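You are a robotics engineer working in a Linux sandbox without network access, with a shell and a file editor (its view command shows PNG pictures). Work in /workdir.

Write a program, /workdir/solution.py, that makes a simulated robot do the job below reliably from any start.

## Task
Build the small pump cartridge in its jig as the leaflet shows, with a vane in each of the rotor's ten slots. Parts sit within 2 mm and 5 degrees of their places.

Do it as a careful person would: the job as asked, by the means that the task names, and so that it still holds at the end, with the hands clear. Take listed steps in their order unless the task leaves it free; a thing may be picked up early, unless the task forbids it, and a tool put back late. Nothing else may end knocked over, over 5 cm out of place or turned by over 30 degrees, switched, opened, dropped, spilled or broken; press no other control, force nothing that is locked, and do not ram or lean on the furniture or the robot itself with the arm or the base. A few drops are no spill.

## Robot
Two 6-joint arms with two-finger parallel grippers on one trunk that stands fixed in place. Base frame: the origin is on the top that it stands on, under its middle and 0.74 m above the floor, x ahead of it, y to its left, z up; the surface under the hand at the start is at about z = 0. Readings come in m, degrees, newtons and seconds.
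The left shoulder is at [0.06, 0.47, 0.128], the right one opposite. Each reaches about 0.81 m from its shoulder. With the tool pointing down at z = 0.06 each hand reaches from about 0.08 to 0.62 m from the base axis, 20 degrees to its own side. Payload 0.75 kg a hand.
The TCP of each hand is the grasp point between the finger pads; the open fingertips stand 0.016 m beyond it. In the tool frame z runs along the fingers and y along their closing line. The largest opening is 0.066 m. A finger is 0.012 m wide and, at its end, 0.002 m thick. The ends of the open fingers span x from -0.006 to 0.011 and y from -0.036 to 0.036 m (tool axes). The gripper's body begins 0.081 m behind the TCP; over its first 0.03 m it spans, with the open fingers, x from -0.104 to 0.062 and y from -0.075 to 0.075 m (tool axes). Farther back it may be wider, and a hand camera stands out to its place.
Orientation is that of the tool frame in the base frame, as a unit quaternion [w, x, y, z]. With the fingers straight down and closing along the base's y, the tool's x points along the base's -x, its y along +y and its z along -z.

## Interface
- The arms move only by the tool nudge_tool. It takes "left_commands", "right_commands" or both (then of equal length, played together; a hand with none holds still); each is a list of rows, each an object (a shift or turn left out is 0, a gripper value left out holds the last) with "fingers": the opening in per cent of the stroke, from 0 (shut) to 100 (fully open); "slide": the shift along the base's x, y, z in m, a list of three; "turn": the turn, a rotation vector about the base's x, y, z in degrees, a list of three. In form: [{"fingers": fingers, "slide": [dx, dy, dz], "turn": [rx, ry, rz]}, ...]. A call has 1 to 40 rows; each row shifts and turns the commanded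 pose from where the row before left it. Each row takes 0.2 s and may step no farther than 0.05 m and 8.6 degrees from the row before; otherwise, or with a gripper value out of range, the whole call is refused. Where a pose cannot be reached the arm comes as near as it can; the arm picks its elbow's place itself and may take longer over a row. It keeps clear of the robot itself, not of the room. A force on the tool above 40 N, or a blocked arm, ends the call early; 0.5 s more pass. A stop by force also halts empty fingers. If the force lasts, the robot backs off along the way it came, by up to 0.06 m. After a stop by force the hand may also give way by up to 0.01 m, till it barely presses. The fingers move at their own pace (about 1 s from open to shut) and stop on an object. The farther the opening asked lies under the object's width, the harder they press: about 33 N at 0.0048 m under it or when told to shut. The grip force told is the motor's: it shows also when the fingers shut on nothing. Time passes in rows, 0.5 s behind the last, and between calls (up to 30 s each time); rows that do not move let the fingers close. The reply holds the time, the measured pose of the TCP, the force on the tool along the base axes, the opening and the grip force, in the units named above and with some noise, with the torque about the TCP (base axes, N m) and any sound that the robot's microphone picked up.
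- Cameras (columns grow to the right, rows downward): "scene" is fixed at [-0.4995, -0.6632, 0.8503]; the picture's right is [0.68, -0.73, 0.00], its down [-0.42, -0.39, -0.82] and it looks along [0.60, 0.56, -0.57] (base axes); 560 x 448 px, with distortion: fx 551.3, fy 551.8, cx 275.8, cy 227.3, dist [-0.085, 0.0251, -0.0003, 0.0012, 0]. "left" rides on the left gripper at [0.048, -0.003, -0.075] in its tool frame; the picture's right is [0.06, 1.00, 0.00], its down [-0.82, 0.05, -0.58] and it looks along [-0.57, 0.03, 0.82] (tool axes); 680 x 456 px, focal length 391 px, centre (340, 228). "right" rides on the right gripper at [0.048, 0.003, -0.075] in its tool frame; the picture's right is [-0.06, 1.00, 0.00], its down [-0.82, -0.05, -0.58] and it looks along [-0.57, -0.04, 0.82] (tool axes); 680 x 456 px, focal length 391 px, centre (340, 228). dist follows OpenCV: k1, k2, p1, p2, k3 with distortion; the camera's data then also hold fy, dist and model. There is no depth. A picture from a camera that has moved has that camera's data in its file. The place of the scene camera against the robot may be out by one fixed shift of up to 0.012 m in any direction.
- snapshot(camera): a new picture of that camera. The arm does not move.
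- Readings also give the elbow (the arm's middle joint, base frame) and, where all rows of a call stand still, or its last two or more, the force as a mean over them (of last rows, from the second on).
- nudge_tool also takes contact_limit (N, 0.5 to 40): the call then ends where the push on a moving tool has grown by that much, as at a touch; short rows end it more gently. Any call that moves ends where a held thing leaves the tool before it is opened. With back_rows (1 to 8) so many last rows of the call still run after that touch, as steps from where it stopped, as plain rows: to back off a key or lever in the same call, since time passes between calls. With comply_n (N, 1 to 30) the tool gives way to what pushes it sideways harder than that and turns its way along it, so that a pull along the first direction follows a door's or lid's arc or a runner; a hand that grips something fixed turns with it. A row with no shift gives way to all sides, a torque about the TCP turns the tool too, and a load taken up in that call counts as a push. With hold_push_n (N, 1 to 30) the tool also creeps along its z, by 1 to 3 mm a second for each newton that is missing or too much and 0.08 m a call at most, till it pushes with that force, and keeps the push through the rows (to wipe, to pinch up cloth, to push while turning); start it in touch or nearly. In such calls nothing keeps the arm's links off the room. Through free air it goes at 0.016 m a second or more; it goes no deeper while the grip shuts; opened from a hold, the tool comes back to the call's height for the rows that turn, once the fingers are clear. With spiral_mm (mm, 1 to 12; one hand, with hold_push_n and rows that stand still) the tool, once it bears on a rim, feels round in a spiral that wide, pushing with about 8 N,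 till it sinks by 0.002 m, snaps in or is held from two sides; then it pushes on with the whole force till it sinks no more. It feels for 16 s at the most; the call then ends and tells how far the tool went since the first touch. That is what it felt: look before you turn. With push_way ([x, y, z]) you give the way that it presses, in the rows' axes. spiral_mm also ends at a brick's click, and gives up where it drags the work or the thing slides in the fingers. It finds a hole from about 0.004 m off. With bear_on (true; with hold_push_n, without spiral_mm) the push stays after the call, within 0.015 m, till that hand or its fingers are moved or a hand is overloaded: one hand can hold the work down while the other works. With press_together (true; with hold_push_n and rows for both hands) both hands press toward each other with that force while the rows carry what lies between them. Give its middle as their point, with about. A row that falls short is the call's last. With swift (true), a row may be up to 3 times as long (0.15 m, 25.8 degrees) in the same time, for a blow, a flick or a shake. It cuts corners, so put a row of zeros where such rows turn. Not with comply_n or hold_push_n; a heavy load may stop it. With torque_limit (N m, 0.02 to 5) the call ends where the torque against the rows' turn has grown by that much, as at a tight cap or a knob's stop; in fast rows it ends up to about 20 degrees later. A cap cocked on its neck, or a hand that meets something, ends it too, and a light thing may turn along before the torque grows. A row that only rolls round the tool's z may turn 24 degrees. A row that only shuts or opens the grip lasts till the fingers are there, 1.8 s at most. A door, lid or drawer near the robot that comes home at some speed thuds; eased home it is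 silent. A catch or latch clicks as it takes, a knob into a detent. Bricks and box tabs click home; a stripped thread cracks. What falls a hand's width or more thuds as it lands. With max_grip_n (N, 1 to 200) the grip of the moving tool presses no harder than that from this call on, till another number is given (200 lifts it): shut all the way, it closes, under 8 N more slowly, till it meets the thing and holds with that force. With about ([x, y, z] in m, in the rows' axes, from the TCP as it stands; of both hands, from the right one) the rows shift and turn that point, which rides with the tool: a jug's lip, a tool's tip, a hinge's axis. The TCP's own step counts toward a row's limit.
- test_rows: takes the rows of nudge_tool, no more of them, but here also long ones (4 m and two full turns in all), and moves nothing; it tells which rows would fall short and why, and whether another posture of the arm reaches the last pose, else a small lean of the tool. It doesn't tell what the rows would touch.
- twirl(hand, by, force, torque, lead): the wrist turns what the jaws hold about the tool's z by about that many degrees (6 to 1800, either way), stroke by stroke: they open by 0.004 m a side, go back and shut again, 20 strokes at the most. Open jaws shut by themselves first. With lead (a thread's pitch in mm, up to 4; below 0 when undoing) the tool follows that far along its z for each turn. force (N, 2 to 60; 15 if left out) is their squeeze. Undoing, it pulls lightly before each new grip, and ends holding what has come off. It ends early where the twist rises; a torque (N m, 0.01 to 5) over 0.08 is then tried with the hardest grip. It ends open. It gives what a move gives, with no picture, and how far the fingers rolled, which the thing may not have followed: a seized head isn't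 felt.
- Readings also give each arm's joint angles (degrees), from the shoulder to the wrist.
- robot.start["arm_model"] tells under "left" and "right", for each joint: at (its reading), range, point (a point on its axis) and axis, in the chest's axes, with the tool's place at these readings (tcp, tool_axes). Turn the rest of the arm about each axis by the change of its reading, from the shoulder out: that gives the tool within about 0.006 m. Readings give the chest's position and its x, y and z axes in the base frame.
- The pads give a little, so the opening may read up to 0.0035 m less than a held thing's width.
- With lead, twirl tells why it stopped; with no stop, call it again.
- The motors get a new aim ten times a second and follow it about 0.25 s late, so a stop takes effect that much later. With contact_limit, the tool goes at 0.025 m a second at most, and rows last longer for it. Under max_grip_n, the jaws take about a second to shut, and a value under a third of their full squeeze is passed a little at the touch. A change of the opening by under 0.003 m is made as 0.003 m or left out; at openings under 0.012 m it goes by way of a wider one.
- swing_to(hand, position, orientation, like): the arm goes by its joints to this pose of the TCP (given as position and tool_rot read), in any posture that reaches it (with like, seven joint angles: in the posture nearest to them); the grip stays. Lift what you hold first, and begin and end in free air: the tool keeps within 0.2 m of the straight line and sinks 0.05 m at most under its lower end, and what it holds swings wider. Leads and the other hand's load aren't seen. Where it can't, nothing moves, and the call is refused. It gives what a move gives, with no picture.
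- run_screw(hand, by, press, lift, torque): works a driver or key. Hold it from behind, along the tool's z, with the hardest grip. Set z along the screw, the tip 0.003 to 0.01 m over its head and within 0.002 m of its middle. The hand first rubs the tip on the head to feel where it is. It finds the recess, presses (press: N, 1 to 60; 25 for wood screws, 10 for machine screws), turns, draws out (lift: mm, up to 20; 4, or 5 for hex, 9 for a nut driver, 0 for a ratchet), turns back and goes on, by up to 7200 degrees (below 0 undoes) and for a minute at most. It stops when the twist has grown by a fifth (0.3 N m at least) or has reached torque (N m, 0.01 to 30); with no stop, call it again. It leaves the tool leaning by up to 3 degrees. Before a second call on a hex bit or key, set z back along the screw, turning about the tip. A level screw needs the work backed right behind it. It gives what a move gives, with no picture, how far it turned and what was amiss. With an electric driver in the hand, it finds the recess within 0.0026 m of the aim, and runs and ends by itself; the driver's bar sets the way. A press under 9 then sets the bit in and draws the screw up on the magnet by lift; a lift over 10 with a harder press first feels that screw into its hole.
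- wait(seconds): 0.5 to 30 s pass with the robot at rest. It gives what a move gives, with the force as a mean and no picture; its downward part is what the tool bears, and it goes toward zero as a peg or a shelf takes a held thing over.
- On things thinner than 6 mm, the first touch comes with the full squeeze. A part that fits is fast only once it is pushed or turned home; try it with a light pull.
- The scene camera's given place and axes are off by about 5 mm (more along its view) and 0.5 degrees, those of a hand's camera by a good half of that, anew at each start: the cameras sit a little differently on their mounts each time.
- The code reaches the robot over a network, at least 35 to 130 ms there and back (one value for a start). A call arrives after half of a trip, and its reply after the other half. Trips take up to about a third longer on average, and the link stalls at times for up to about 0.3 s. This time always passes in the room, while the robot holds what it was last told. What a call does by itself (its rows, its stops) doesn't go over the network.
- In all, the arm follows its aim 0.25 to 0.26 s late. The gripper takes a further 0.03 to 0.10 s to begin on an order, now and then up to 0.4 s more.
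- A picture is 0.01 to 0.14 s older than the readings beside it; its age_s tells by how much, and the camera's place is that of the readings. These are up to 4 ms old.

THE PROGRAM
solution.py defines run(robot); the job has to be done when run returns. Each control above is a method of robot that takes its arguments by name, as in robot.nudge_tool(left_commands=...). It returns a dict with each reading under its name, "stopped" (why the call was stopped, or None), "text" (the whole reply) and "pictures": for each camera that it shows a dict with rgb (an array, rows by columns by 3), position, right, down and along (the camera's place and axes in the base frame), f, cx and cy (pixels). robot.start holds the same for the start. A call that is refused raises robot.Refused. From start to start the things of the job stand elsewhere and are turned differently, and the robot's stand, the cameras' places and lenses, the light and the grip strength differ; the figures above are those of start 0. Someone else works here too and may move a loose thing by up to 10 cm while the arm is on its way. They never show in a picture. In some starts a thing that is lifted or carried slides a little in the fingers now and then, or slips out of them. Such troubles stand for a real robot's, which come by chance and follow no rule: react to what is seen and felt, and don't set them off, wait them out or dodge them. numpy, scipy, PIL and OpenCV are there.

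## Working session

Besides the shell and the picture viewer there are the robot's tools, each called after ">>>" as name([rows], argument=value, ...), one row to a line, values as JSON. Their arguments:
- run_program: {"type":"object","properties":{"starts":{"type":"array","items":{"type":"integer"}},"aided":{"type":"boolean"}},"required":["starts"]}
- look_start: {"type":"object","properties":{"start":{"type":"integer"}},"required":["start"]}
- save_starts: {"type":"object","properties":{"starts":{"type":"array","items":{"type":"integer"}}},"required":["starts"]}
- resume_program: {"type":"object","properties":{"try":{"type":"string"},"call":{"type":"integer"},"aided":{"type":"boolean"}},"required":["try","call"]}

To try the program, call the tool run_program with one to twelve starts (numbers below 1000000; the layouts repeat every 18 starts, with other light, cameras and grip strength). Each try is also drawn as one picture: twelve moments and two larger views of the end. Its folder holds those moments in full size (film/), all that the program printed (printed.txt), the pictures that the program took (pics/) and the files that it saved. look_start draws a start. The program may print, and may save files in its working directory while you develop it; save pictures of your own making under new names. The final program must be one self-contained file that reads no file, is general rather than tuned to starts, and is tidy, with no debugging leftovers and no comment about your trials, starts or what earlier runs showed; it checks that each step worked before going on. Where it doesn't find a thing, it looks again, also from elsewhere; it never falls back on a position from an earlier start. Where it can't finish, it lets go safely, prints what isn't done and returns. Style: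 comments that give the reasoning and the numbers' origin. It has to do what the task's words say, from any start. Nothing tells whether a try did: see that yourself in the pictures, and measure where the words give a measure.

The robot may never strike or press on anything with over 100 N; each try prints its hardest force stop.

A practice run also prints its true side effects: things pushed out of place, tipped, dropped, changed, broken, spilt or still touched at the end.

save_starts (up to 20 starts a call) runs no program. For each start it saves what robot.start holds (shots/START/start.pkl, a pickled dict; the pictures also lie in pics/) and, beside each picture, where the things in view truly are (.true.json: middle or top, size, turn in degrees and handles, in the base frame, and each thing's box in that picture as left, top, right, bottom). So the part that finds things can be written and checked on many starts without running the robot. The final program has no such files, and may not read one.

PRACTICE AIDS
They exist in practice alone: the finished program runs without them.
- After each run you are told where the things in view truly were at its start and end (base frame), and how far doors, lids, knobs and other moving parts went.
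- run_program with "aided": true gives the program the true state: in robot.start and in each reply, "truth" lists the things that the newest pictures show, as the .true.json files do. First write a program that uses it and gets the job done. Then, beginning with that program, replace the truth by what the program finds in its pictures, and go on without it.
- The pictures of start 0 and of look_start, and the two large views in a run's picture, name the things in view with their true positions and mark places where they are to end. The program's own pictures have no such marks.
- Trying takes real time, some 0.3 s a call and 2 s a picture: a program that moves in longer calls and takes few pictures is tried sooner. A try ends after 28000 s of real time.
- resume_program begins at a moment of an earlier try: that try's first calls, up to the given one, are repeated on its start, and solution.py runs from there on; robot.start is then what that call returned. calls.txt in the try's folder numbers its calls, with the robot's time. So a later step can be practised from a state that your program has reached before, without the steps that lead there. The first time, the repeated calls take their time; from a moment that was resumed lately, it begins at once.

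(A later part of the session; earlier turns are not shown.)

```bash
cd /workdir && cat src/d_arm.py
```

```text
# ---------------------------------------------------------------- the arms

JOINTS = [0, 1, 3, 4, 5, 6]       # of the seven readings, the third belongs to no joint
STROKE = 66.0
TRAVEL_HEIGHT = 150.0             # of the TCP: whatever hangs from it then clears the pins by 25 mm
# Friction: a moving joint trails its command by this much, and rests while the command is nearer.
PLAY = np.array([0.18, 0.63, 0.45, 0.22, 0.28, 0.32])
BASE_LIMIT = 77.5                 # turned a degree less than this, an arm meets the robot's body
HAND_MIDDLE = -117 * UP           # in the tool frame: where the weight of the wrist, the hand and a part acts
# The gripper's rail, bracket and camera in the tool frame, as the other hand's camera shows them.
GRIPPER_BODY = np.array([[x, y, -81] for x in (-22, 22) for y in range(-75, 76, 25)]
                        + [[x, y, -102] for x in (-104, -75, -45) for y in (-40, 0, 40)]
                        + [[x, y, z] for x, z in ((44, -68), (64, -80)) for y in (-15, 15)])


def gripper_hull(opening):
    """Points on the outside of the gripper and its fingers, in the tool frame."""
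    fingers = [[x, side * (opening / 2 + y), z] for side in (-1, 1)
               for x, y, z in ((-2, 2, 15), (9, 2, 15), (-12, 15, -15), (14, 15, -15), (-20, 35, -45), (22, 35, -45))]
    return np.vstack([GRIPPER_BODY, fingers])


class Chain:
    """An arm's kinematics."""

    def __init__(self, model, chest):
        self.home = np.array(model["at"])[JOINTS]
        self.limits = np.array(model["range"])[JOINTS]
        self.limits[0, 1] = BASE_LIMIT
        self.limits[2, 0] += 33   # this bend in the elbow keeps 15 mm of reach in hand for the command's lead
        self.points = np.array(model["point"])[JOINTS] * 1000 + chest
        self.axes = unit(np.array(model["axis"])[JOINTS])
        self.tool = pose(np.array(model["tcp"]) * 1000 + chest,
                         Rotation.from_matrix(np.array(model["tool_axes"]).T).as_matrix())
        self.shoulder = self.points[1]

    def forward(self, angles):
        """The tool's pose and its Jacobian."""
        T, points, axes = np.eye(4), [], []
        for point, axis, change in zip(self.points, self.axes, angles - self.home):
            points.append(apply(T, point))
            axes.append(T[:3, :3] @ axis)
            turn = rot(axis * change)
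            T = T @ pose(point - turn @ point, turn)
        T = T @ self.tool
        return T, np.vstack([np.radians(np.cross(axes, T[:3, 3] - np.array(points))).T, np.transpose(axes)])

    def solve(self, goal):
        """Joint angles for a pose in the elbow-up posture, or None if it is out of reach."""
        angles = np.array([bearing(goal[:3, 3] - self.shoulder) * self.axes[0, 2], 0, 80, 0, 100, 0])
        T, jacobian = self.forward(angles)
        angles[5] += wrap(yaw_of(goal @ inv(T))) * np.sign(jacobian[5, 5])
        for _ in range(16):
            T, jacobian = self.forward(angles)
            miss = twist_to(T, goal)
            if norm(miss) < 0.01:
                return np.r_[angles[:5], wrap(angles[5])]
            change = np.linalg.solve(jacobian.T @ jacobian + 1e-3 * np.eye(6), jacobian.T @ miss)
            angles += change * min(1.0, 25 / abs(change).max())
        return None

    def margin(self, angles):
        """Degrees to the nearest joint limit."""
        return min((angles - self.limits[:, 0]).min(), (self.limits[:, 1] - angles).min())


class Arm:
    """One arm with its camera. self.pose is the TCP's reading, corrected by the joint offsets
    found so far. Every move is sent as the difference between a goal and that pose, so sag and
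    friction make the arm stop short rather than overshoot."""

    def __init__(self, robot, side):
        self.robot, self.side = robot, side
        self.sign = 1 if side == "left" else -1
        self.chain = Chain(robot.start["arm_model"][side], np.array(robot.start["chest position"]) * 1000)
        self.offsets, self.mount_known = np.zeros(6), False
        self.jig = None           # where this arm, once calibrated, sees the jig; the two differ by up to 25 mm
        self.holding = 0.0        # the opening, while something is held
        self.lead = np.zeros(6)   # how far each joint's command is ahead of it, apart from the sag
        self.shunned = []         # poses that it failed to get to
        along = unit(np.array([-0.5738, 0.0345 * self.sign, 0.8183]))
        down = unit(np.cross(along, [0.06 * self.sign, 0.9982, 0]))
        self.mount = pose([47.6, -2.9 * self.sign, -75.7], np.array([np.cross(down, along), down, along]).T)
        self.note(robot.start)
        self.calibrate_mount(robot.start["pictures"][side])

    def note(self, reply):
        w, x, y, z = reply[f"{self.side}_tool_rot"]
        self.reading = pose(np.array(reply[f"{self.side}_position"]) * 1000,
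                            Rotation.from_quat([x, y, z, w]).as_matrix())
        self.angles = np.array(reply[f"{self.side}_joint angles"])[JOINTS]
        self.opening = reply[f"{self.side}_gripper_width"] * 1000
        self.force = np.array(reply[f"{self.side}_force"])
        self.halted = reply["stopped"]
        self.stopped = self.halted or next((reply[key] for key in reply if "out of reach" in key), None)
        self.reply = reply  #D

    def corrected(self, reading, angles, offsets):
        return reading @ inv(self.chain.forward(angles)[0]) @ self.chain.forward(angles + offsets)[0]

    @property
    def pose(self):
        return self.corrected(self.reading, self.angles, self.offsets)

    # ------------------------------------------------------------ moving

    def in_joints(self, twists):
        return np.linalg.solve(self.chain.forward(self.angles)[1], np.transpose(twists)).T

    def play(self, twists, opening=None, rest=1):
        """Sends one row for each twist, then some that stand still while the arm catches up."""
        rows = [{"slide": (twist[:3] / 1000).tolist(), "turn": twist[3:].tolist()} for twist in twists]
        rows += [{} for _ in range(rest)]
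        if opening is not None:
            rows[0]["fingers"] = float(np.clip(100 * opening / STROKE, 0, 100))
            self.holding = 0.0
        before = self.reading
        for first in range(0, len(rows), 40):
            try:
                self.note(self.robot.nudge_tool(**{f"{self.side}_commands": rows[first:first + 40]}))
            except self.robot.Refused as refusal:
                raise Trouble(f"a move was refused: {refusal}") from refusal
            if self.stopped:
                break
        self.track_lead(self.in_joints(np.reshape(twists, (-1, 6))), self.in_joints(twist_to(before, self.reading)))
        if self.opening < 0.6 * self.holding:
            self.holding = 0.0
            raise Slip("it slipped out of the fingers")
        if self.halted:
            raise Halt(self.halted)

    def track_lead(self, steps, went):
        """Over a short move the readings tell the lead; over a long one the sag changes too much."""
        if self.stopped:
            self.lead = np.zeros(6)
        elif abs(steps).sum(0).max() < 3:
            lead = np.clip(self.lead + steps.sum(0) - went, -1.2 * PLAY, 1.2 * PLAY)
            self.lead = np.where(abs(went) > 0.25, (lead + PLAY * np.sign(went)) / 2, lead)
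        else:
            for step in steps:
                self.lead = np.clip(self.lead + step, -PLAY, PLAY)

    def slack(self, twist):
        """The row that takes up the play of those joints that the twist is going to move."""
        wanted = self.in_joints(twist)
        way = np.sign(wanted)
        missing = way * np.maximum(PLAY - way * self.lead, 0) * np.minimum(abs(wanted) / 0.12, 1)
        return self.chain.forward(self.angles)[1] @ missing

    def creep(self, twist, step=3.0):
        """A short, straight move, slow enough for the arm not to swing on at its end."""
        count = int(max(norm(twist[:3]) / step, norm(twist[3:]) / 3)) + 1
        self.play([self.slack(twist)] + [twist / count] * count)

    def lift(self, height):
        self.creep(np.r_[UP * max(height, 0), 0, 0, 0], step=6)

    def come_down(self, goal, tolerance, tries=6):
        """Steps down to a pose, correcting sideways on the way. Turning back up would cost the
        shoulder's whole play and shake the rest, so the pose may end a little low."""
        for _ in range(tries):
            miss = twist_to(self.pose, goal)
            if norm(miss[:2]) < tolerance and miss[2] > -1.5 and norm(miss[3:]) < 1:
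                break
            miss[2] = min(0.0, miss[2] if miss[2] > -4 else 0.75 * miss[2])
            self.creep(miss)

    def go(self, *goals, speed=35.0, opening=None):
        """Legs through the goals, eased in and out. A short leg is straight. A long one swings as
        the joints do, which keeps them inside their ranges, but its height changes evenly."""
        path, angles = [self.reading], self.angles
        for goal in goals:
            end = self.chain.solve(goal)
            if end is None:
                raise Trouble(f"the {self.side} arm cannot reach {np.round(goal[:3, 3])}")
            end = end - self.offsets
            here, there = path[-1], self.chain.forward(end)[0]
            rounding = twist_to(self.chain.forward(angles)[0], here)
            way = twist_to(here, there)
            count = int(1.5 * max(norm(way[:3]) / speed, max(norm(way[3:]), *abs(end - angles)[3:]) / 7)) + 1
            for t in np.arange(1, count + 1) / count:
                t = t * t * (3 - 2 * t)
                T = nudged(self.chain.forward(angles + t * (end - angles))[0], rounding * (1 - t))
                even = slice(0 if norm(way[:2]) < 40 else 2, 3)
                T[even, 3] = here[even, 3] + t * way[even]
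                path.append(T)
            angles = end
        twists = []
        for a, b in zip(path, path[1:]):
            twist = twist_to(a, b)
            parts = int(max(norm(twist[:3]) / 49, norm(twist[3:]) / 8.4)) + 1
            twists += [twist / parts] * parts
        self.play(twists, opening)

    def above(self, T):
        """Where to turn from going up to going across; a little lower if the arm cannot rise that far."""
        for height in (TRAVEL_HEIGHT, TRAVEL_HEIGHT - 20, TRAVEL_HEIGHT - 40):
            if height > T[2, 3] + 12 and self.margin(at_height(T, height)) > min(0, self.margin(T)) - 0.5:
                return at_height(T, height)
        return T

    def travel(self, goal, opening=None):
        """Up, across above everything on the bench, and down to the goal. At the edge of its
        reach the arm may break off a row; it then goes on from there."""
        for _ in range(4 * (self.chain.solve(goal) is not None)):
            here = self.pose
            corners = [corner for T in (here, goal) for corner in [self.above(T)] if corner is not T]
            if norm((goal - here)[:2, 3]) < 25 and norm(rotvec(goal @ inv(here))) < 20:
                corners = []
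            try:
                self.go(*corners, goal, opening=opening)
            except Halt:
                self.lift((self.above(self.pose) - self.pose)[2, 3])
                continue
            if not self.stopped or norm((goal - self.pose)[:3, 3]) < 20:
                return
        self.shunned.append(goal)
        raise Trouble(f"the {self.side} arm does not get there")

    def grip(self, opening):
        """Moves the fingers alone and waits until they stand still."""
        self.play([], opening, rest=2)
        for _ in range(4):
            before = self.opening
            self.play([], rest=1)
            if abs(self.opening - before) < 0.3:
                break

    def take_hold(self, width):
        """Shuts the fingers on something of about that width."""
        self.grip(0.0)
        if abs(self.opening - width) > min(3.0, 0.6 * width):
            raise Trouble(f"the fingers shut to {self.opening:.1f} mm instead of {width:.1f} mm")
        self.holding = self.opening

    def let_go(self, lift):
        """Opens just enough to come free, as other things may stand close by, and draws back."""
        self.grip(max(14.0, self.opening + 11))
        self.lift(lift)

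    # ------------------------------------------------------------ choosing poses

    def margin(self, goal):
        angles = self.chain.solve(goal)
        return -np.inf if angles is None else self.chain.margin(angles - self.offsets)

    def strain(self, goal, reach=np.inf):
        """How awkward a pose is for the joints; infinite if it is out of reach. With the elbow bent
        by under 50 degrees the hand wanders by several mm in small moves, and sooner under a load.
        reach is how far out the middle of the hand may be for the shoulder still to lift that load."""
        angles = self.chain.solve(goal)
        margin = 0 if angles is None else self.chain.margin(angles - self.offsets)
        if margin < 2.5:
            return np.inf
        stretch = max(0, (70 if reach < np.inf else 60) - angles[2])
        overload = max(0, norm((apply(goal, HAND_MIDDLE) - self.chain.shoulder)[:2]) - reach + 25)
        failures = sum(norm(twist_to(T, goal) * [1, 1, 0.3, 1, 1, 1]) < 30 for T in self.shunned)
        return (2 * max(0, 8 - margin) + 0.02 * abs(angles - self.angles).sum() + 0.1 * stretch ** 2
                + 0.05 * overload ** 2 + 80 * failures)

    def aimed_at(self, point, distance, yaw, lean):
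        """The tool pose that shows a point in the free part of the picture, above the fingertips."""
        axes = pointing_down(yaw, lean)
        ray = self.mount[:3, :3] @ unit(np.array([0, -0.2, 1]))
        return pose(point - axes @ (self.mount[:3, 3] + distance * ray), axes)

    # ------------------------------------------------------------ seeing

    def look(self):
        self.play([])   # a picture may be older than the readings, so stand still first
        picture = self.robot.snapshot(camera=self.side)["pictures"][self.side]
        if not self.mount_known and self.opening > STROKE - 1:
            self.calibrate_mount(picture)
        return View(picture, self.pose, self.mount, self.opening)

    def look_from(self, goal, opening):
        """A close view. Coming from farther out, where it sags more, the arm may arrive 30 mm high."""
        self.travel(goal, opening)
        if norm((goal - self.pose)[:3, 3]) > 10:
            self.come_down(goal, 0, tries=1)
        return self.look()

    def calibrate_mount(self, picture):
        """The camera sits some 2 mm differently each time; the open fingers' outline tells how."""
        view = View(picture, np.eye(4), self.mount, None)
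        fingers = view.fit(finger_shape(self.opening), np.eye(4), [3, 3, 3, 0.25, 0.25, 0.25],
                           reaches=(30, 20, 12, 8, 5, 3, 2, 2))
        if fingers.score > 0.8:
            self.mount, self.mount_known = inv(fingers.pose) @ self.mount, True

    def calibrate_joints(self, records):
        """Finds the joint offsets under which all sightings of one thing agree and show it level
        on the bench. A record is a reading, its joint angles and the thing in the tool frame.
        Returns the thing's pose."""
        def misses(x):
            landmark = level(x[6:9], x[9])
            errors = [twist_to(landmark, self.corrected(reading, angles, x[:6]) @ thing) / [0.4, 0.4, 0.4, 0.3, 0.3, 0.2]
                      for reading, angles, thing in records]
            return np.r_[np.ravel(errors), x[:6] / [1, 1, 1, 2, 2, 2], x[8] / 4]
        first = records[0][0] @ records[0][2]
        x = least_squares(misses, np.r_[self.offsets, first[:3, 3], yaw_of(first)], loss="soft_l1").x
        self.offsets = x[:6]
        return level(x[6:9], x[9])
```

```bash
cd /workdir && cat src/e_bench.py
```

```text
# ---------------------------------------------------------------- keeping track of the bench

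ROUGH = [20, 20, 10, 4, 4, 10]      # slack of a fit before the arm is calibrated
LEVEL = [20, 20, 5, 0.7, 0.7, 10]   # and after, for a thing that stands on the bench
WIDE = (16, 12, 8, 6, 4, 3, 2, 2)   # reaches of a fit that may start 4 mm off
GOOD = 0.55                         # true fits score 0.5 to 0.9; wrong ones that a wide search turns up, 0.5 at most
FAIR = 0.42                         # where a thing is expected and missing, the fit scores under 0.3
AWKWARD, FAR = 80.0, 300.0          # costs from which on a thing is hard to reach, and out of reach
STEEP, OBLIQUE = (10, -10, -28), (-10, -28)   # the tool's leans for looking, the best first
# Spots to look at, likely ones first; a picture from 330 mm shows about 130 mm round each.
SURVEY = {"left": [(260, 120), (260, 300), (110, 160), (390, 150), (390, 320), (110, 340), (260, 470), (400, 470)],
          "right": [(240, -100), (380, -50), (130, -150), (140, 0), (260, -250), (390, -250), (110, -320)]}
# What the gripper has to keep clear of: half sizes of a box, the radius of a rim round it, its top.
BULK = {"jig": (0, 0, 46, PIN_TOP), "rotor": (0, 0, 31, BODY), "ring": (0, 0, 46, BODY),
        "cover": (0, 0, 46, BOSS_TOP), "block": (24, 62, 0, 38), "mast": (0, 0, 40, 500),
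        "left base": (0, 0, 60, 180), "right base": (0, 0, 60, 180)}


class Bench:
    """Knows where things were last seen, and finds them again."""

    def __init__(self, robot):
        self.arms = [Arm(robot, "left"), Arm(robot, "right")]
        self.places = {f"{arm.side} base": at_height(pose(arm.chain.shoulder), 0) for arm in self.arms}
        self.places["mast"] = np.eye(4)
        self.active = None

    def park(self, arm):
        arm.play([])
        arm.travel(pose([250, 390 * arm.sign, 240], pointing_down(0)))

    def use(self, arm):
        """Sends the other arm out of the way."""
        if self.active is not arm:
            self.park(next(other for other in self.arms if other is not arm))
            self.active = arm
            if arm.jig is not None:
                self.places["jig"] = arm.jig
            arm.play([])

    def gaps(self, points, ignoring):
        """For each thing, how near it is to the nearest of the points."""
        for name, place in self.places.items():
            if name not in ignoring:
                *half, rim, top = BULK[name]
                local = apply(inv(place), points)
                beside = np.linalg.norm(np.maximum(abs(local[:, :2]) - half, 0), axis=1) - rim
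                yield np.maximum(beside, local[:, 2] - top).min()

    def crowding(self, goal, opening, ignoring=()):
        """A cost for how near the gripper comes to things: 0 from 15 mm on, 60 at a touch.
        The leaflet leans back at the far side of the bench, so reaching there costs too."""
        hull = apply(goal, gripper_hull(opening))
        return (sum(4 * max(0, 15 - gap) + 20 * max(0, -gap) for gap in self.gaps(hull, ignoring))
                + 4 * max(0, 15 - apply(goal, GRIPPER_BODY)[:, 2].min())
                + 0.5 * max(0, (hull[:, 0] - 0.5 * hull[:, 2]).max() - 370))

    def cost(self, arm, goal, opening=STROKE, ignoring=()):
        """How awkward a pose is, for the joints and for want of room."""
        return arm.strain(goal) + self.crowding(goal, opening, ignoring)

    def look_at(self, arm, point, distance, earlier=(), leans=STEEP):
        """A view of a point from a convenient pose, as unlike the earlier views as may be; or None."""
        options = []
        for lean, yaw in product(leans, range(0, 360, 30)):
            T = arm.aimed_at(point, distance, yaw, lean)
            apart = [norm(twist_to(T, view.tool) * [1, 1, 1, 0.5, 0.5, 0.5]) for view in earlier]
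            cost = self.cost(arm, T)
            if cost < 70:
                options.append((cost + 0.2 * abs(lean - leans[0]) - 0.3 * min(apart + [120]), T))
        if not options:
            return None
        self.use(arm)
        try:
            arm.travel(min(options, key=lambda option: option[0])[1], opening=STROKE)
        except Trouble:
            return None
        return arm.look()

    def views_of(self, arm, point, distances, leans=STEEP):
        """Views of a point, one after another as they are asked for, each from elsewhere."""
        views = []
        for distance in distances:
            view = self.look_at(arm, point, distance, views, leans)
            if view is not None:
                views.append(view)
                yield view

    def spot(self, view, shape, near, radius, slack, cell):
        """Notes a thing's place if the view shows most of it, standing within radius of a point.
        Ring, cover and plate share their outline and holes, so it must also fit better than those."""
        sighting = view.find(shape, level((*near[:2], 0), 0), radius, slack, count=4, cell=cell)
        if sighting.score < GOOD or sighting.seen < 0.45 * len(shape.edges):
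            return False
        if shape is RING or shape is COVER:
            for twin in (JIG, COVER if shape is RING else RING):
                if view.find(twin, at_height(upright(sighting.pose), 0), 50, slack, cell=cell).score > sighting.score:
                    return False
        self.places[shape.name] = sighting.pose if slack is LEVEL else upright(sighting.pose)
        return True

    def survey(self, shapes):
        """Looks over the bench, spot by spot, until all the shapes are found; then once more, from
        nearer and from other sides."""
        missing, earlier = list(shapes), []
        arms = sorted(self.arms, key=lambda arm: arm is not (self.active or self.arms[0]))
        for distance in (330, 270):
            for arm in arms:
                for x, y in SURVEY[arm.side]:
                    view = self.look_at(arm, np.array([x, y, 20.0]), distance, earlier if distance < 300 else ())
                    if view is not None:
                        earlier.append(view)
                        missing = [shape for shape in missing if not self.spot(view, shape, (x, y), 220, ROUGH, 2.0)]
                    if not missing:
                        return
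        raise Trouble("cannot find the " + ", ".join(shape.name for shape in missing))

    def locate(self, arm, shape, others=()):
        """Looks for a thing round its last place, as it may have been moved, or have fallen onto
        the others; then everywhere."""
        last = self.places[shape.name][:3, 3] * [1, 1, 0]
        for view in self.views_of(arm, last + UP * shape.faces[-1], (220, 300, 260)):
            if self.spot(view, shape, last, 130, LEVEL, 1.5):
                return
            if others:
                sighting = view.find_askew(shape, last, 110, range(0, 85, 14), others)
                print('askew', None if sighting.pose is None else P(sighting.pose), sighting.score, sighting.seen)  #D
                if sighting.score > GOOD:
                    self.places[shape.name] = sighting.pose
                    return
        self.survey([shape])

    def calibrate(self, arm, shape):
        """Looks at the jig from several sides to find the arm's joint offsets."""
        records = []
        for view in self.views_of(arm, apply(self.places["jig"], UP * shape.faces[-1]), (230, 200, 190, 200, 160)):
            sighting = view.find(shape, self.places["jig"], 60, ROUGH, yaw_range=12, count=2, cell=1.5)
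            if sighting.score > FAIR:
                records.append((arm.reading, arm.angles, inv(view.tool) @ sighting.pose))
                self.places["jig"] = arm.calibrate_joints(records)
        if len(records) < 3:
            raise Trouble(f"the {arm.side} camera does not show the jig well")
        arm.jig = self.places["jig"]
```

```bash
cd /workdir && cat src/g_vanes.py src/i_run.py
```

```text
# ---------------------------------------------------------------- the vanes
# Every vane goes in at the same side of the ring, where the cam leaves the most room and the
# slot lies in the arm's own plane, so that the shoulder's and elbow's errors run along the slot.
# The vane then serves as a handle to turn the next slot there.

VANE_GRIP = 8.0                    # how far the pads reach down a vane
VANE_OPENING = 16.0
SLOT_HOME = 25.6                   # radius of a vane's middle at the slot's foot
SLOTS = np.arange(10) * SLOT_PITCH
ALL_POCKETS = range(len(POCKETS))
# Its camera sees a held vane along the pads, and so cannot tell whether it has turned between them.
# Where it does not go in, its end is taken to lie off by these amounts in turn; a slot has 4 mm to spare.
GUESSES = (0, 0, -2.5, 2.5, 0, -5.5, 5.5, -2.5, 2.5, -8.5, 8.5)
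LEANS = (-22, -15, -28, -34, -41, -47, -8, 0)   # leaning back, the camera sees under the fingers and the arm reaches farther
# way: in which the rotor is turned; costs: of bringing a vane there, for each pocket
Station = namedtuple("Station", "arm bearing way costs")
# number, side: the pocket, and from where it is approached; slot: its bearing on the rotor;
# facing: the vane's bearing against the slot's; turn: of the rotor afterwards
Move = namedtuple("Move", "cost number side lean slot facing turn")


def vane_grasp(lean):
    return grasp_at(UP * BODY, VANE_GRIP, 0, lean)


def aim_radius(angle):
    """Where a vane's middle goes in at a bearing in the jig: halfway from the slot's foot to the cam's chamfer."""
    return (SLOT_FOOT + cam_radius(angle) + 0.4) / 2


def in_slot(frame, slot, radius, height, facing):
    """A vane's pose at a slot's bearing. Facing 180, its x points inward and the camera stays outside."""
    return frame @ level(polar(radius, slot, height), slot + facing)


def as_gripped(arm, grasp, seen):
    """A vane's pose in the tool frame. The pads set its plane; only its place and turn in that
    plane are as they were seen."""
    offset = twist_to(np.eye(4), grasp @ inv(arm.pose) @ seen)
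    return inv(grasp) @ nudged(np.eye(4), offset * [1, 0, 1, 0, 1, 0])


def feed(arm, shape, held, mouth, see, deepest=BODY, short=2.5):
    """Lowers a held vane into an opening until the fingertips are 5 mm above it; let go, it slides
    the rest. mouth() is the pose in which it meets the opening, and see(view, others) renews that.
    The push is too light to turn it between the pads, so it has gone in if the hand gets down,
    or stays no more than short above. Returns its pose in the tool frame and how deep it is."""
    for guess in GUESSES:
        hover = raised(mouth(), 10) @ inv(held)
        if norm(twist_to(arm.pose, hover)) > 20:
            arm.travel(raised(hover, 12))
        arm.come_down(hover, 2.0, tries=2)
        view = arm.look()
        vane = view.fit(shape, view.tool @ held, [0.03, 0.4, 0.03, 0.7, 0.05, 0.5])
        print('held', guess, twist_to(np.eye(4), inv(view.tool @ held) @ vane.pose))  #D
        seen = inv(view.tool) @ vane.pose if vane.score > FAIR else held
        if see(view, [(shape, view.tool @ seen)]):
            seen = seen @ pose([guess, 0, 0])
            goal = mouth() @ inv(seen)
            depth = min(deepest, apply(goal, gripper_hull(0))[:, 2].min() - mouth()[2, 3] - 5)
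            touch_down(arm, goal)
            if sink(arm, goal[2, 3] - depth, PUSH, goal[2, 3] - PUSH) < short:
                return seen, depth
        arm.lift(14 + (mouth() - arm.pose @ held)[2, 3])
    raise Trouble("it does not go in")


def slot_is_filled(view, rotor, slot):
    """An empty slot has under 0.7 of the brightness of the rotor's top beside it, a vane's end
    over 1.0. None if the view does not show the slot."""
    inside = apply(rotor, [polar(radius, slot, BODY) for radius in np.arange(25, 29.1, 0.5)])
    beside = apply(rotor, [polar(radius, slot + off, BODY) for radius in (24, 26, 28) for off in (-14, 14)])
    if not view.unhidden(np.vstack([inside, beside]), [(PLATE, rotor @ pose(-UP * PLATE_TOP))]).all():
        return None
    inside, beside = (np.median(view.colours(view.project(points)[None]).mean(2)) for points in (inside, beside))
    print('   slot', slot, round(inside), round(beside))  #D
    return inside > 0.8 * beside


class VaneFitter(Builder):
    """Also brings the vanes from their block into the rotor's slots."""

    def __init__(self, robot):
        super().__init__(robot)
        self.stock = set(ALL_POCKETS)   # the pockets that hold a vane
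        self.empty = list(SLOTS)        # bearings of the empty slots, on the rotor

    @property
    def rotor(self):
        return self.places["jig"] @ self.built["rotor"][1]

    @property
    def turned(self):
        return yaw_of(self.built["rotor"][1])

    def in_pocket(self, number, side=0):
        return self.places["block"] @ level(POCKETS[number], side)

    def over_pocket(self, number, side, lean):
        """The tool's pose for the last look at a vane; from a little behind, its faces show."""
        return raised(backed(self.in_pocket(number, side) @ pose([-10, 0, 0]) @ vane_grasp(lean), HOVER - 15), 15)

    # ------------------------------------------------------------ taking stock

    def see_rotor(self, view, others=()):
        """Renews the jig's place, the rotor's turn on the shaft and its place within its bore's play."""
        if not self.see_jig(view, others):
            return False
        jig = self.places["jig"]
        expected, others = jig @ level(UP * PLATE_TOP, self.turned), [(self.stack(["rotor"]), jig), *others]
        sighting = best_of(ROTOR, [view.fit(ROTOR, expected, [0.5, 0.5, 0.5, 0.4, 0.4, 3], others),
                                   view.find(ROTOR, expected, 2, [0.5, 0.5, 0.5, 0.4, 0.4, 10], others=others)])
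        if sighting.score > FAIR:
            self.built["rotor"] = ROTOR, inv(jig) @ sighting.pose
        return sighting.score > FAIR

    def see_block(self, view, others=()):
        """Renews the block's place, if the view shows it about where it was."""
        others = [(VANE, self.in_pocket(number)) for number in self.stock] + list(others)
        sighting = view.find(BLOCK, upright(self.places["block"]), 15, LEVEL, 4, others)
        if sighting.score < GOOD or sighting.seen < 60:
            return False
        self.places["block"] = sighting.pose
        return True

    def see_vane(self, view, number, side=0):
        """The vane in a pocket. It has play there, and may lean towards either face by 5 degrees."""
        return max((view.fit(VANE, self.in_pocket(number, side) @ pose(axes=rot([lean, 0, 0])),
                             [0.7, 0.7, 0.3, 0.5, 0.5, 2], [(BLOCK, self.places["block"])], (4, 3, 2, 2))
                    for lean in (0, -4, 4)), key=lambda s: s.score)

    def count_slots(self, arm):
        """Looks from above which of the ten slots are empty."""
        self.ready(arm)
        votes = {slot: [] for slot in SLOTS}
        for view in self.views_of(arm, apply(self.places["jig"], UP * STACK_TOP), (150, 160, 170, 180)):
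            if self.see_rotor(view):
                for slot in SLOTS:
                    votes[slot] += [vote for vote in [slot_is_filled(view, self.rotor, slot)] if vote is not None]
            if all(abs(2 * sum(vote) - len(vote)) >= 2 for vote in votes.values()):
                break
        if not all(votes.values()):
            raise Trouble("the rotor's slots cannot be made out")
        self.empty = [slot for slot in SLOTS if np.mean(votes[slot]) <= 0.5]

    def count_pockets(self, arm):
        """Finds the block and looks which pockets hold a vane. From over 20 degrees off the vertical,
        a full pocket scores 0.38 at the least and an empty one at the most; in doubt, the count stays."""
        self.locate(arm, BLOCK)
        unknown = set(ALL_POCKETS)
        for view in self.views_of(arm, apply(self.places["block"], UP * BLOCK_TOP), (200, 220, 200), OBLIQUE):
            if self.see_block(view):
                for number in sorted(unknown):
                    vane = self.see_vane(view, number)
                    oblique = unit((view.camera - vane.pose)[:3, 3])[2] < np.cos(np.radians(20))
                    if oblique and vane.seen >= 60 and not 0.3 < vane.score < FAIR:
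                        unknown.remove(number)
                        self.stock = self.stock | {number} if vane.score > 0.3 else self.stock - {number}
            if not unknown:
                break
        print('STOCK', sorted(self.stock), 'unknown', unknown)  #D

    # ------------------------------------------------------------ planning

    def pocket_cost(self, arm, number, lean):
        """How awkward it is to take a vane, and the side from which it is best done."""
        def cost(side):
            goal = self.in_pocket(number, side) @ vane_grasp(lean)
            return (self.cost(arm, goal, VANE_OPENING, ["block"]) + arm.strain(raised(goal, 50))
                    + self.cost(arm, self.over_pocket(number, side, lean), VANE_OPENING, ["block"]) / 2)
        return min((cost(side), side) for side in (0, 180))

    def slot_cost(self, arm, there, turn, lean, facing=180):
        """How awkward it is to put a vane in at a bearing in the jig, and to turn the rotor with it."""
        jig = self.places["jig"]
        entry = in_slot(jig, there, aim_radius(there), STACK_TOP + 20, facing) @ vane_grasp(lean)
        end = in_slot(jig, there + turn, SLOT_HOME, STACK_TOP - 10, facing) @ vane_grasp(lean)
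        cost = sum(self.cost(arm, T, VANE_OPENING, ["jig"]) for T in (entry, end))
        if cost == np.inf or abs(arm.chain.solve(entry) - arm.chain.solve(end)).max() > 180:
            return np.inf
        askew = wrap(yaw_of(jig) + there - bearing(arm.chain.shoulder - jig[:3, 3]), 180)
        return cost + 0.3 * (abs(askew) + abs(wrap(there - 90, 180)) + abs(lean - LEANS[0])) + 30 * (facing == 0)

    def choose_station(self):
        """The arm, bearing and way that suit the remaining vanes and the empty slots best."""
        options, empty = [], np.array(self.empty) + self.turned
        for arm in self.arms:
            pockets = np.array([[self.pocket_cost(arm, number, lean)[0] for lean in LEANS] for number in ALL_POCKETS])
            if pockets.min() > FAR:
                continue
            first = min(self.slot_cost(arm, there, 0, lean, facing)
                        for there, lean, facing in product(empty, LEANS, (180, 0)))
            for side, off, way in product((-90, 90), range(-30, 31, 10), (-1, 1)):
                costs = (pockets + [self.slot_cost(arm, side + off, way * SLOT_PITCH, lean) for lean in LEANS]).min(1)
                if max(first, costs.min()) < FAR:
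                    total = (np.minimum(costs[list(self.stock or ALL_POCKETS)], 2 * AWKWARD).mean()
                             + max(0, first - AWKWARD / 2) + 0.3 * abs(wrap(empty - side - off)).min())
                    options.append((total, Station(arm, side + off, way, costs)))
        if not options:
            raise Trouble("no arm reaches both the vanes and the jig")
        return min(options, key=lambda option: option[0])[1]

    def choose_move(self, station):
        """The easiest way of bringing a vane into an empty slot: best into one at the station, and
        with the turn that brings the next one there."""
        arm, best = station.arm, Move(FAR, *[None] * 6)
        pockets = {lean: min((*self.pocket_cost(arm, number, lean), number) for number in self.stock) for lean in LEANS}
        to_station = {slot: wrap(station.bearing - self.turned - slot) for slot in self.empty}
        for slot in sorted(self.empty, key=lambda slot: abs(to_station[slot])):
            wanted = min((turn for other, turn in to_station.items() if other != slot),
                         key=lambda turn: abs(turn - station.way * SLOT_PITCH / 2), default=0)
            wanted = np.clip(wanted, -1.5 * SLOT_PITCH, 1.5 * SLOT_PITCH)
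            for lean, facing, turn in product(LEANS, (180, 0), (wanted, 0)):
                cost, side, number = pockets[lean]
                cost += 0.6 * abs(to_station[slot]) + 2 * abs(wanted - turn)
                if cost < best.cost:
                    cost += self.slot_cost(arm, slot + self.turned, turn, lean, facing)
                if cost < best.cost:
                    best = Move(cost, number, side, lean, slot, facing, turn)
        if best.number is None:
            raise Trouble("one of them is out of reach")
        return best

    # ------------------------------------------------------------ one vane

    def take_vane(self, arm, number, side, lean):
        """Grips the vane in a pocket and returns its pose in the tool frame."""
        grasp = vane_grasp(lean)
        view = arm.look_from(self.over_pocket(number, side, lean), VANE_OPENING)
        if not self.see_block(view):
            raise Trouble("the block is no longer where it was")
        self.stock.remove(number)
        vane, pocket = self.see_vane(view, number, side), self.in_pocket(number, side)
        if vane.score < FAIR:
            raise Trouble("its pocket is empty")
        standing = nudged(pocket, twist_to(pocket, vane.pose) * [1, 1, 1, 0, 0, 1])   # as the pads will set it up
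        reach_for(arm, standing @ grasp, UP * (VANE_GRIP + 5), 0.8)
        arm.take_hold(VANE_THICKNESS)
        return as_gripped(arm, grasp, standing)

    def pocket(self, arm, shape, held, number, side):
        """Stands a held vane in a pocket."""
        feed(arm, shape, held, lambda: raised(self.in_pocket(number, side), BLOCK_TOP - POCKETS[number][2]),
             self.see_block, deepest=10, short=5.5)
        arm.let_go(30)
        self.stock.add(number)

    def relay(self, station):
        """Moves vanes into handier pockets, with either arm, where that is easier than bringing
        them straight to the station. Returns whether it moved any."""
        def easiest(arm, number):
            return min((taking + placing + station.costs[pocket], lean, side, pocket, pocket_side)
                       for lean in LEANS for taking, side in [self.pocket_cost(arm, number, lean)]
                       for pocket in set(ALL_POCKETS) - self.stock
                       for placing, pocket_side in [self.pocket_cost(arm, pocket, lean)])
        before = set(self.stock)
        for number in sorted(self.stock, key=lambda number: -station.costs[number])[:len(POCKETS) - len(self.stock)]:
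            arm = min(self.arms, key=lambda arm: easiest(arm, number))
            if easiest(arm, number)[0] >= min(FAR, station.costs[number]):
                continue
            if arm is not self.active:
                self.ready(arm)
                self.locate(arm, BLOCK)
            _, lean, side, pocket, pocket_side = easiest(arm, number)
            print('RELAY', arm.side, number, _, lean, side, pocket, pocket_side)  #D
            held = self.take_vane(arm, number, side, lean)
            arm.lift(45)
            self.pocket(arm, VANE, held, pocket, pocket_side)
        return self.stock != before

    def turn_rotor(self, arm, move, held, depth):
        """Leads the vane round, and inward to its slot's foot so that it stays off the cam."""
        def tool_at(turn, radius):
            return in_slot(self.rotor, move.slot + turn, radius, BODY - depth, move.facing) @ inv(held)
        poses = list(map(tool_at, np.linspace(0, move.turn, 13),
                         np.linspace(aim_radius(move.slot + self.turned), SLOT_HOME, 13)))
        twists = [twist_to(a, b) for a, b in zip(poses, poses[1:])]
        arm.play([arm.slack(twists[0])] + twists)
        print('turned', twist_to(np.eye(4), inv(poses[-1] @ held) @ arm.pose @ held), arm.force)  #D
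        if sink(arm, poses[-1][2, 3] + 3, PUSH) > 5:   # far out, the joints' play may lift the hand on the way
            raise Trouble("it has come out of its slot")
        # Friction keeps the arm about 2 mm short of its command.
        arm.creep(twist_to(arm.pose, tool_at(move.turn, SLOT_HOME - 2)) * [1, 1, 0, 0, 0, 1], step=1.5)
        print('turned', twist_to(np.eye(4), inv(poses[-1] @ held) @ arm.pose @ held), arm.force)  #D
        self.built["rotor"] = ROTOR, self.built["rotor"][1] @ level((0, 0, 0), move.turn)

    def fit_vane(self, arm, move):
        """Brings a vane from its pocket into a slot, turns the rotor on with it, and looks whether it is in."""
        def mouth():
            return in_slot(self.rotor, move.slot, aim_radius(move.slot + self.turned), BODY, move.facing)
        print('VANE', move, round(move.slot + self.turned))  #D
        held = self.take_vane(arm, move.number, move.side, move.lean)
        try:
            arm.lift(45)
            held, depth = feed(arm, VANE, held, mouth, self.see_rotor)
            self.turn_rotor(arm, move, held, depth)
        except Trouble:
            if arm.holding:
                self.pocket(arm, VANE, held, move.number, move.side)
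            raise
        arm.let_go(30)
        view = arm.look()
        if self.see_rotor(view) and slot_is_filled(view, self.rotor, move.slot):
            self.empty.remove(move.slot)
            return
        before = len(self.empty)
        self.count_slots(arm)
        if len(self.empty) >= before:
            raise Trouble("it has not ended up in its slot")


# ---------------------------------------------------------------- the job

def run(robot):
    """The leaflet's steps in their order; its first, the plate, is in the jig already."""
    cell = Assembler(robot)
    steps = [("finding the parts", lambda: cell.survey([JIG, ROTOR, RING, COVER, BLOCK])),
             ("the rotor", lambda: cell.build_in("rotor")),
             ("the cam ring", lambda: cell.build_in("ring")),
             ("the vanes", cell.fit_vanes),
             ("the cover", lambda: cell.build_in("cover")),
             ("setting the plate square", cell.square_up)]
    try:
        while steps:
            steps[0][1]()
            del steps[0]
        print("The pump cartridge is built.")
    except Trouble as trouble:
        print(f"Not done: {', '.join(name for name, _ in steps)}, as {trouble}.")
    for arm in cell.arms:
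        with tolerating(f"Not done: drawing the {arm.side} hand back"):
            cell.park(arm)
```

```bash
cd /workdir && cat src/h_strays.py; cat dev/t3.py; cat dev/t22.py; cat dev/build.sh dev/x7.py dev/x9.py dev/sum.sh dev/ed.py
```

```text
# ---------------------------------------------------------------- a vane that has fallen
# It lies flat and can only be taken by its edges. Taken near one end with the hand leaning far
# back, it hangs upright once the hand has tipped forward by a right angle; it is then stood in a
# pocket. Where there is no room for leaning, it is first taken from above and laid somewhere clear.

EDGE_OPENING = 20.0
ON_END = pose([BODY / 2, 0, VANE_THICKNESS / 2], rot([0, -90, 0]))   # EDGEWISE's frame in that of LYING
ROOMY = 40.0                               # up to this cost, the gripper passes everything by 5 mm or more
ON_ITS_BED = [10, 10, 0.1, 0.3, 0.1, 10]   # so small a thing tells its distance badly, so its height is taken as known


def edge_grasp(lean, along):
    """Has the pads' lowest corner that far along a lying vane, on what it lies on."""
    axes = pointing_down(0, lean)
    return pose([along, 0, 0] - axes @ (FINGERTIP + [5, 0, 0]), axes)


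FLAT_GRASP = edge_grasp(-45, -10)


def both_ends(lying):
    return lying, lying @ level((0, 0, 0), 180)


def is_solid(points, bodies):
    return np.any([shape.solid(apply(inv(T), points)) for shape, T in bodies], axis=0)


def is_vane(view, sighting, score):
    """The block's corners and pockets also fit a lying vane's outline, but they are deep blue."""
    if sighting.score < score or sighting.seen < 50:
        return False
    face = apply(sighting.pose, [[x, 0, VANE_THICKNESS] for x in range(-14, 15, 2)])
    colour = np.median(view.colours(view.project(face)[None])[0], axis=0)
    return colour.min() > 0.62 * colour.max()   # steel has over 0.8, the block under 0.5


class Assembler(VaneFitter):
    """Also picks up fallen vanes, and sees to it that every slot ends up filled."""

    def bodies(self):
        jig = self.places["jig"]
        return [(self.stack(), jig), (FOOT, jig), (BLOCK, self.places["block"]),
                *((VANE, self.in_pocket(number)) for number in self.stock)]

    def strays_in(self, view, point):
        """What looks like a lying vane, on the stack, the jig's foot, the block or the bench; the likeliest first."""
        jig, block, others = upright(self.places["jig"]), upright(self.places["block"]), self.bodies()
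        bench = level((*point[:2], jig[2, 3]), 0)
        beds = (raised(jig, STACK_TOP), 46), (raised(jig, JIG_TOP), 80), (raised(block, BLOCK_TOP), 80), (bench, 170)
        sightings = [view.fit(LYING, guess, ON_ITS_BED, others) for bed, radius in beds
                     for _, guess in view.search(LYING, bed, radius, np.arange(0, 180, 6), 4, 1.0)
                     if (bed is bench or is_solid(apply(guess, -2 * UP), others)) and has_room(LYING, guess, others)]
        return sorted((s for s in sightings if is_vane(view, s, FAIR)), key=lambda s: -s.score)

    def find_stray(self, points):
        """The pose of a vane that lies near one of the points, or None. So small an outline also fits
        on other things, so it has to show again in a close view from elsewhere."""
        for point in points:
            arm = min(self.arms, key=lambda arm: norm((point - arm.chain.shoulder)[:2]) - 150 * (arm is self.active))
            self.ready(arm)
            for view in self.views_of(arm, point, (220, 250)):
                for sighting in self.strays_in(view, point)[:2]:
                    print('STRAY?', P(sighting.pose), sighting.score)  #D
                    close = self.look_at(arm, sighting.pose[:3, 3], 160, [view])
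                    if close is not None:
                        sighting = close.find(LYING, upright(sighting.pose), 8, ON_ITS_BED, 8, self.bodies())
                        if is_vane(close, sighting, GOOD):
                            return upright(sighting.pose)
        return None

    def pick_up(self, arm, lying, grasp):
        """Takes a lying vane with the fingertips resting lightly beside it. Returns its pose in the tool frame."""
        def seen(view, near, radius):
            sighting = view.find(LYING, near, radius, ON_ITS_BED, 8, self.bodies(), count=3)
            if sighting.score < FAIR:
                raise Trouble("it is no longer where it was")
            return upright(sighting.pose)
        self.ready(arm)
        lying = seen(arm.look_from(backed(lying @ pose([-10, 0, 0]) @ grasp, HOVER), EDGE_OPENING), lying, 30)
        for tries_left in (2, 1, 0):
            arm.come_down(raised(lying @ grasp, 12), 1.5)
            touch_down(arm, lying @ grasp)
            # A leaning hand presses with up to 3 N for each mm; that is eased, or the fingers could not shut.
            arm.play([np.r_[UP * max(0, arm.force[2] - 14) / 3, 0, 0, 0]])
            # The fingertips now rest on its bed, which tells its true height.
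            lying = seen(arm.look(), raised(lying, (arm.pose - lying @ grasp)[2, 3]), 10)
            print('touched', twist_to(lying @ grasp, arm.pose), arm.force)  #D
            if norm((arm.pose - lying @ grasp)[:2, 3]) < 3 or not tries_left:
                break
            arm.lift(16)
        arm.take_hold(VANE_WIDTH)
        held = as_gripped(arm, grasp, lying)
        arm.lift(45)
        return held

    def move_clear(self, lying, stander):
        """Lays a vane where the arm that is to stand it up has room to lean, and returns that place."""
        def awkwardness(arm, end, grasp):
            tips = apply(end @ grasp, list(product((-3, 3, 10), (-14, -10, 10, 14), (8, 13))))
            return self.cost(arm, end @ grasp, EDGE_OPENING, ["jig", "block"]) + 20 * is_solid(tips, self.bodies()).sum()
        grasps = [edge_grasp(lean, along) for lean, along in product((0, -20), (-5, -14, 4))]
        arm, lying, grasp = min(product(self.arms, both_ends(lying), grasps), key=lambda way: awkwardness(*way))
        spots = [(cost + self.cost(arm, end @ grasp, EDGE_OPENING) + 0.02 * norm((end - lying)[:3, 3]), end)
                 for spot in starmap(level, product(CLEARINGS, range(0, 360, 45)))
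                 for cost in [self.cost(stander, spot @ FLAT_GRASP)] if cost < ROOMY / 2 for end in both_ends(spot)]
        cost, spot = min(spots, key=lambda pair: pair[0], default=(np.inf, None))
        if cost > ROOMY:
            raise Trouble("there is no clear place for it within reach")
        print('CLEAR', arm.side, P(spot), cost, awkwardness(arm, lying, grasp))  #D
        self.pick_up(arm, lying, grasp)
        self.set_down(arm, raised(spot, arm.jig[2, 3]) @ grasp, PUSH)
        arm.let_go(40)
        return spot[:3, 3]

    def tipped_cost(self, arm, number, side):
        """How awkward it is to stand a vane that is held by its edges in a pocket."""
        goal = self.in_pocket(number, side) @ inv(ON_END) @ FLAT_GRASP
        return self.cost(arm, goal, EDGE_OPENING, ["block"]) + arm.strain(raised(goal, 50))

    def rescue(self, lying):
        """Brings a lying vane back into the block. While no free pocket is within reach, it is only laid clear."""
        arm, number, side = min(product(self.arms, set(ALL_POCKETS) - self.stock, (-90, 90)),
                                key=lambda way: self.tipped_cost(*way))
        if self.tipped_cost(arm, number, side) > ROOMY:
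            self.move_clear(lying, self.active)
            return
        for _ in range(3):
            end = min(both_ends(lying), key=lambda end: self.cost(arm, end @ FLAT_GRASP, EDGE_OPENING))
            print('RESCUE', arm.side, P(end), self.cost(arm, end @ FLAT_GRASP, EDGE_OPENING), number, side, self.tipped_cost(arm, number, side))  #D
            if self.cost(arm, end @ FLAT_GRASP, EDGE_OPENING) < ROOMY:
                self.pocket(arm, EDGEWISE, self.pick_up(arm, end, FLAT_GRASP) @ ON_END, number, side)
                return
            lying = self.find_stray([self.move_clear(lying, arm)])
            if lying is None:
                break
        raise Trouble("it does not lie as it was laid")

    def gather(self, points):
        """Counts the pockets anew. If a vane is missing, looks for it round the points and takes
        it back. Returns False if it stays missing."""
        self.count_pockets(self.active)
        if len(self.stock) >= len(self.empty):
            return True
        lying = self.find_stray(points)
        if lying is not None:
            self.rescue(lying)
        return lying is not None

    def fill_slots(self):
        """Fits the vanes that stand in the block."""
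        station = self.choose_station()
        for _ in range(2):   # the arms see things a little apart, so the choice is made again with the arm's own view
            arm = station.arm
            self.ready(arm)
            self.count_pockets(arm)
            station = self.choose_station()
            print('STATION', station.arm.side, station[1:])  #D
            if station.arm is arm:
                break
        self.ready(station.arm)
        while self.empty and self.stock:
            if station.costs[list(self.stock)].min() > AWKWARD and self.relay(station):
                return
            self.fit_vane(station.arm, self.choose_move(station))

    def fit_vanes(self):
        """Goes on until all ten slots are seen to be filled."""
        everywhere = [np.array([x, y, 0.0]) for x, y in SURVEY["right"] + SURVEY["left"]]
        mishaps, counts = [], []
        while counts.count(len(self.empty)) < 8:   # so many rounds without headway
            counts.append(len(self.empty))
            with tolerating("The vanes"):
                if mishaps:
                    self.gather(mishaps)
                self.count_slots(self.active)
                print('EMPTY', len(self.empty))  #D
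                if not self.empty:
                    return
                if not self.stock and not self.gather(everywhere):
                    break
                self.fill_slots()
                mishaps = []
                continue
            mishaps = [self.active.pose[:3, 3] * [1, 1, 0]]
            with tolerating("The vanes"):
                if self.active.holding:
                    sink(self.active, self.active.pose[2, 3] - 20, PUSH)
                self.active.let_go(40)
        raise Trouble(f"{len(self.empty)} of the slots could not be filled")
from lib import *
from layouts import layout
class R: start=pickle.load(open('/workdir/shots/0/start.pkl','rb'))
JIGS={4:(270,0),10:(220,-50),16:(170,0)}
def bench(s,cls=None):
    d,V=layout(s);b=(cls or Builder)(R);b.active=b.arms[0]
    for k,n in(('jig','outlet plate'),('rotor','slotted rotor'),('ring','small cam ring'),('cover','inlet cover'),('block','vane block')):
        if n in d: b.places[k]=level(np.r_[d[n]['centre'][:2],0]*1000,d[n]['yaw']+(0 if k=='rotor' else 90))
    if s in JIGS: b.places['jig']=level((*JIGS[s],0),0)
    if s==16: b.places['block']=level((79,-150,0),6)
    return b
def desc(b,p):
    pass
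    pl=b.plan(p)
    if pl.arm is None: return p.shape.name+' NONE'
    if pl.clearing is not None:
        G=b.places[p.shape.name]@pl.grasp;t='%s DETOUR %s c%.0f lean%.0f to %s'%(p.shape.name,pl.arm.side[0],pl.cost,np.degrees(np.arcsin(-pl.grasp[2,0])),P(pl.clearing));b.places[p.shape.name]=pl.clearing;return t+' > '+desc(b,p)
    G=b.places[p.shape.name]@pl.grasp;H=b.places['jig']@level(UP*p.seat,pl.turn)@pl.grasp
    q=[pl.arm.chain.solve(at_height(T,150)) for T in(G,H)]
    return '%s %s c%3.0f lean%3.0f el %3.0f %3.0f'%(p.shape.name,pl.arm.side[0],pl.cost,np.degrees(np.arcsin(-pl.grasp[2,0])),q[0][2],q[1][2])
def one(s):
    b=bench(s);out=[];t=time.time()
    for n,p in PARTS.items():
        out.append(desc(b,p));del b.places[n]
    return '%2d '%s+' | '.join(out)+' %.1fs'%(time.time()-t)
if __name__=='__main__':
  from multiprocessing import Pool
  for l in Pool(2).map(one,range(18)): print(l)
from t3 import *
def one(a):
    s,n,k=a;rng=np.random.default_rng(1000*s+k+len(n));b=bench(s);t=time.time()
    for m in PARTS:
        if m==n: break
        del b.places[m]
    for _ in range(50):
        d=polar(rng.uniform(50,100),rng.uniform(0,360));T=pose(d)@b.places[n]@level((0,0,0),rng.uniform(-40,40))
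        if min(b.gaps([T[:3,3]],[n]))>70 and T[0,3]<470: break
    b.places[n]=T
    return '%2d %s '%(s,P(T))+desc(b,PARTS[n])+' %.0fs'%(time.time()-t)
from multiprocessing import Pool
import re
L=Pool(2).map(one,[(s,n,k) for s in range(18) for n in PARTS for k in range(4)],1)
print(len(L))
for l in L:
    if 'NONE' in l or 'DETOUR' in l or float(re.search(r' c *(\d+)',l)[1])>70: print(l)
#!/bin/sh
# build.sh            -> final program;  build.sh dev [extra.py] -> with the harness
cd /workdir
if [ "$1" = dev ]; then shift; cat src/*.py dev/harness.py "$@" > solution.py; else cat src/*.py | grep -v '#D$' > solution.py; fi
python3 -c "compile(open('solution.py').read(),'s','exec')"

_bi,_fv,_sv=Assembler.build_in,Assembler.fit_vanes,Assembler.survey
def _build_in(self,name):
    DEV['b']=self;_bi(self,name)
    if name=='ring': self.active.play([]);save_state(self,'ringed')
    if name=='cover': self.active.play([]);save_state(self,'covered')
def _fit_vanes(self): _fv(self);self.active.play([]);save_state(self,'vaned')
def _survey(self,shapes):
    DEV['b']=self;DEV['verbose']=0;_sv(self,shapes);DEV['verbose']=1;print({k:P(v) for k,v in self.places.items() if 'base' not in k})
Assembler.build_in,Assembler.fit_vanes,Assembler.survey=_build_in,_fit_vanes,_survey
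_run=run
def run(robot):
    try: _run(robot);print('DONE time',DEV['b'].active.reply['time_s'],time.process_time())
    except Exception: print(traceback.format_exc())

def run(robot):
    b=Assembler(robot)
    try:
        DEV['verbose']=0
        b.survey([JIG,ROTOR,RING,COVER,BLOCK]);print({k:P(v) for k,v in b.places.items()})
        DEV['verbose']=1
        for name in PARTS:
            DROP.update(rate=1/12,left=1,tag=name)
            try: b.build_in(name)
            except Trouble as e: print('The end:',e);break
        print('DONE time',b.active.reply['time_s'],time.process_time())
    except Exception:
        print(traceback.format_exc())
#!/bin/sh
for d in /workdir/runs/$1_start*; do echo "== $(basename $d) $(grep -c '!!' $d/log.txt) stops, $(grep -c '^VANE' $d/log.txt) picks, $(grep -c '  entry' $d/log.txt) entries"; grep -h 'left the tool\|^DROP\|^TRUTH\|EMPTY\|^Not done\|^SQUARE\|^RESCUE\|^CLEAR\|^The \|^A vane\|DONE\|Trouble\|Slip\|Error\|Stopped\|STATION' $d/log.txt | grep -v 'raise ' | cut -c1-150 | uniq -c | cut -c6-; done
def sub(f,a,b,cnt=1):
    f='/workdir/src/'+f;s=open(f).read(); assert s.count(a)>=1,(f,a); open(f,'w').write(s.replace(a,b,cnt))
def between(f,a,b,new):
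    f='/workdir/src/'+f;s=open(f).read(); i=s.index(a); j=s.index(b,i) if b else len(s); open(f,'w').write(s[:i]+new+s[j:])
```

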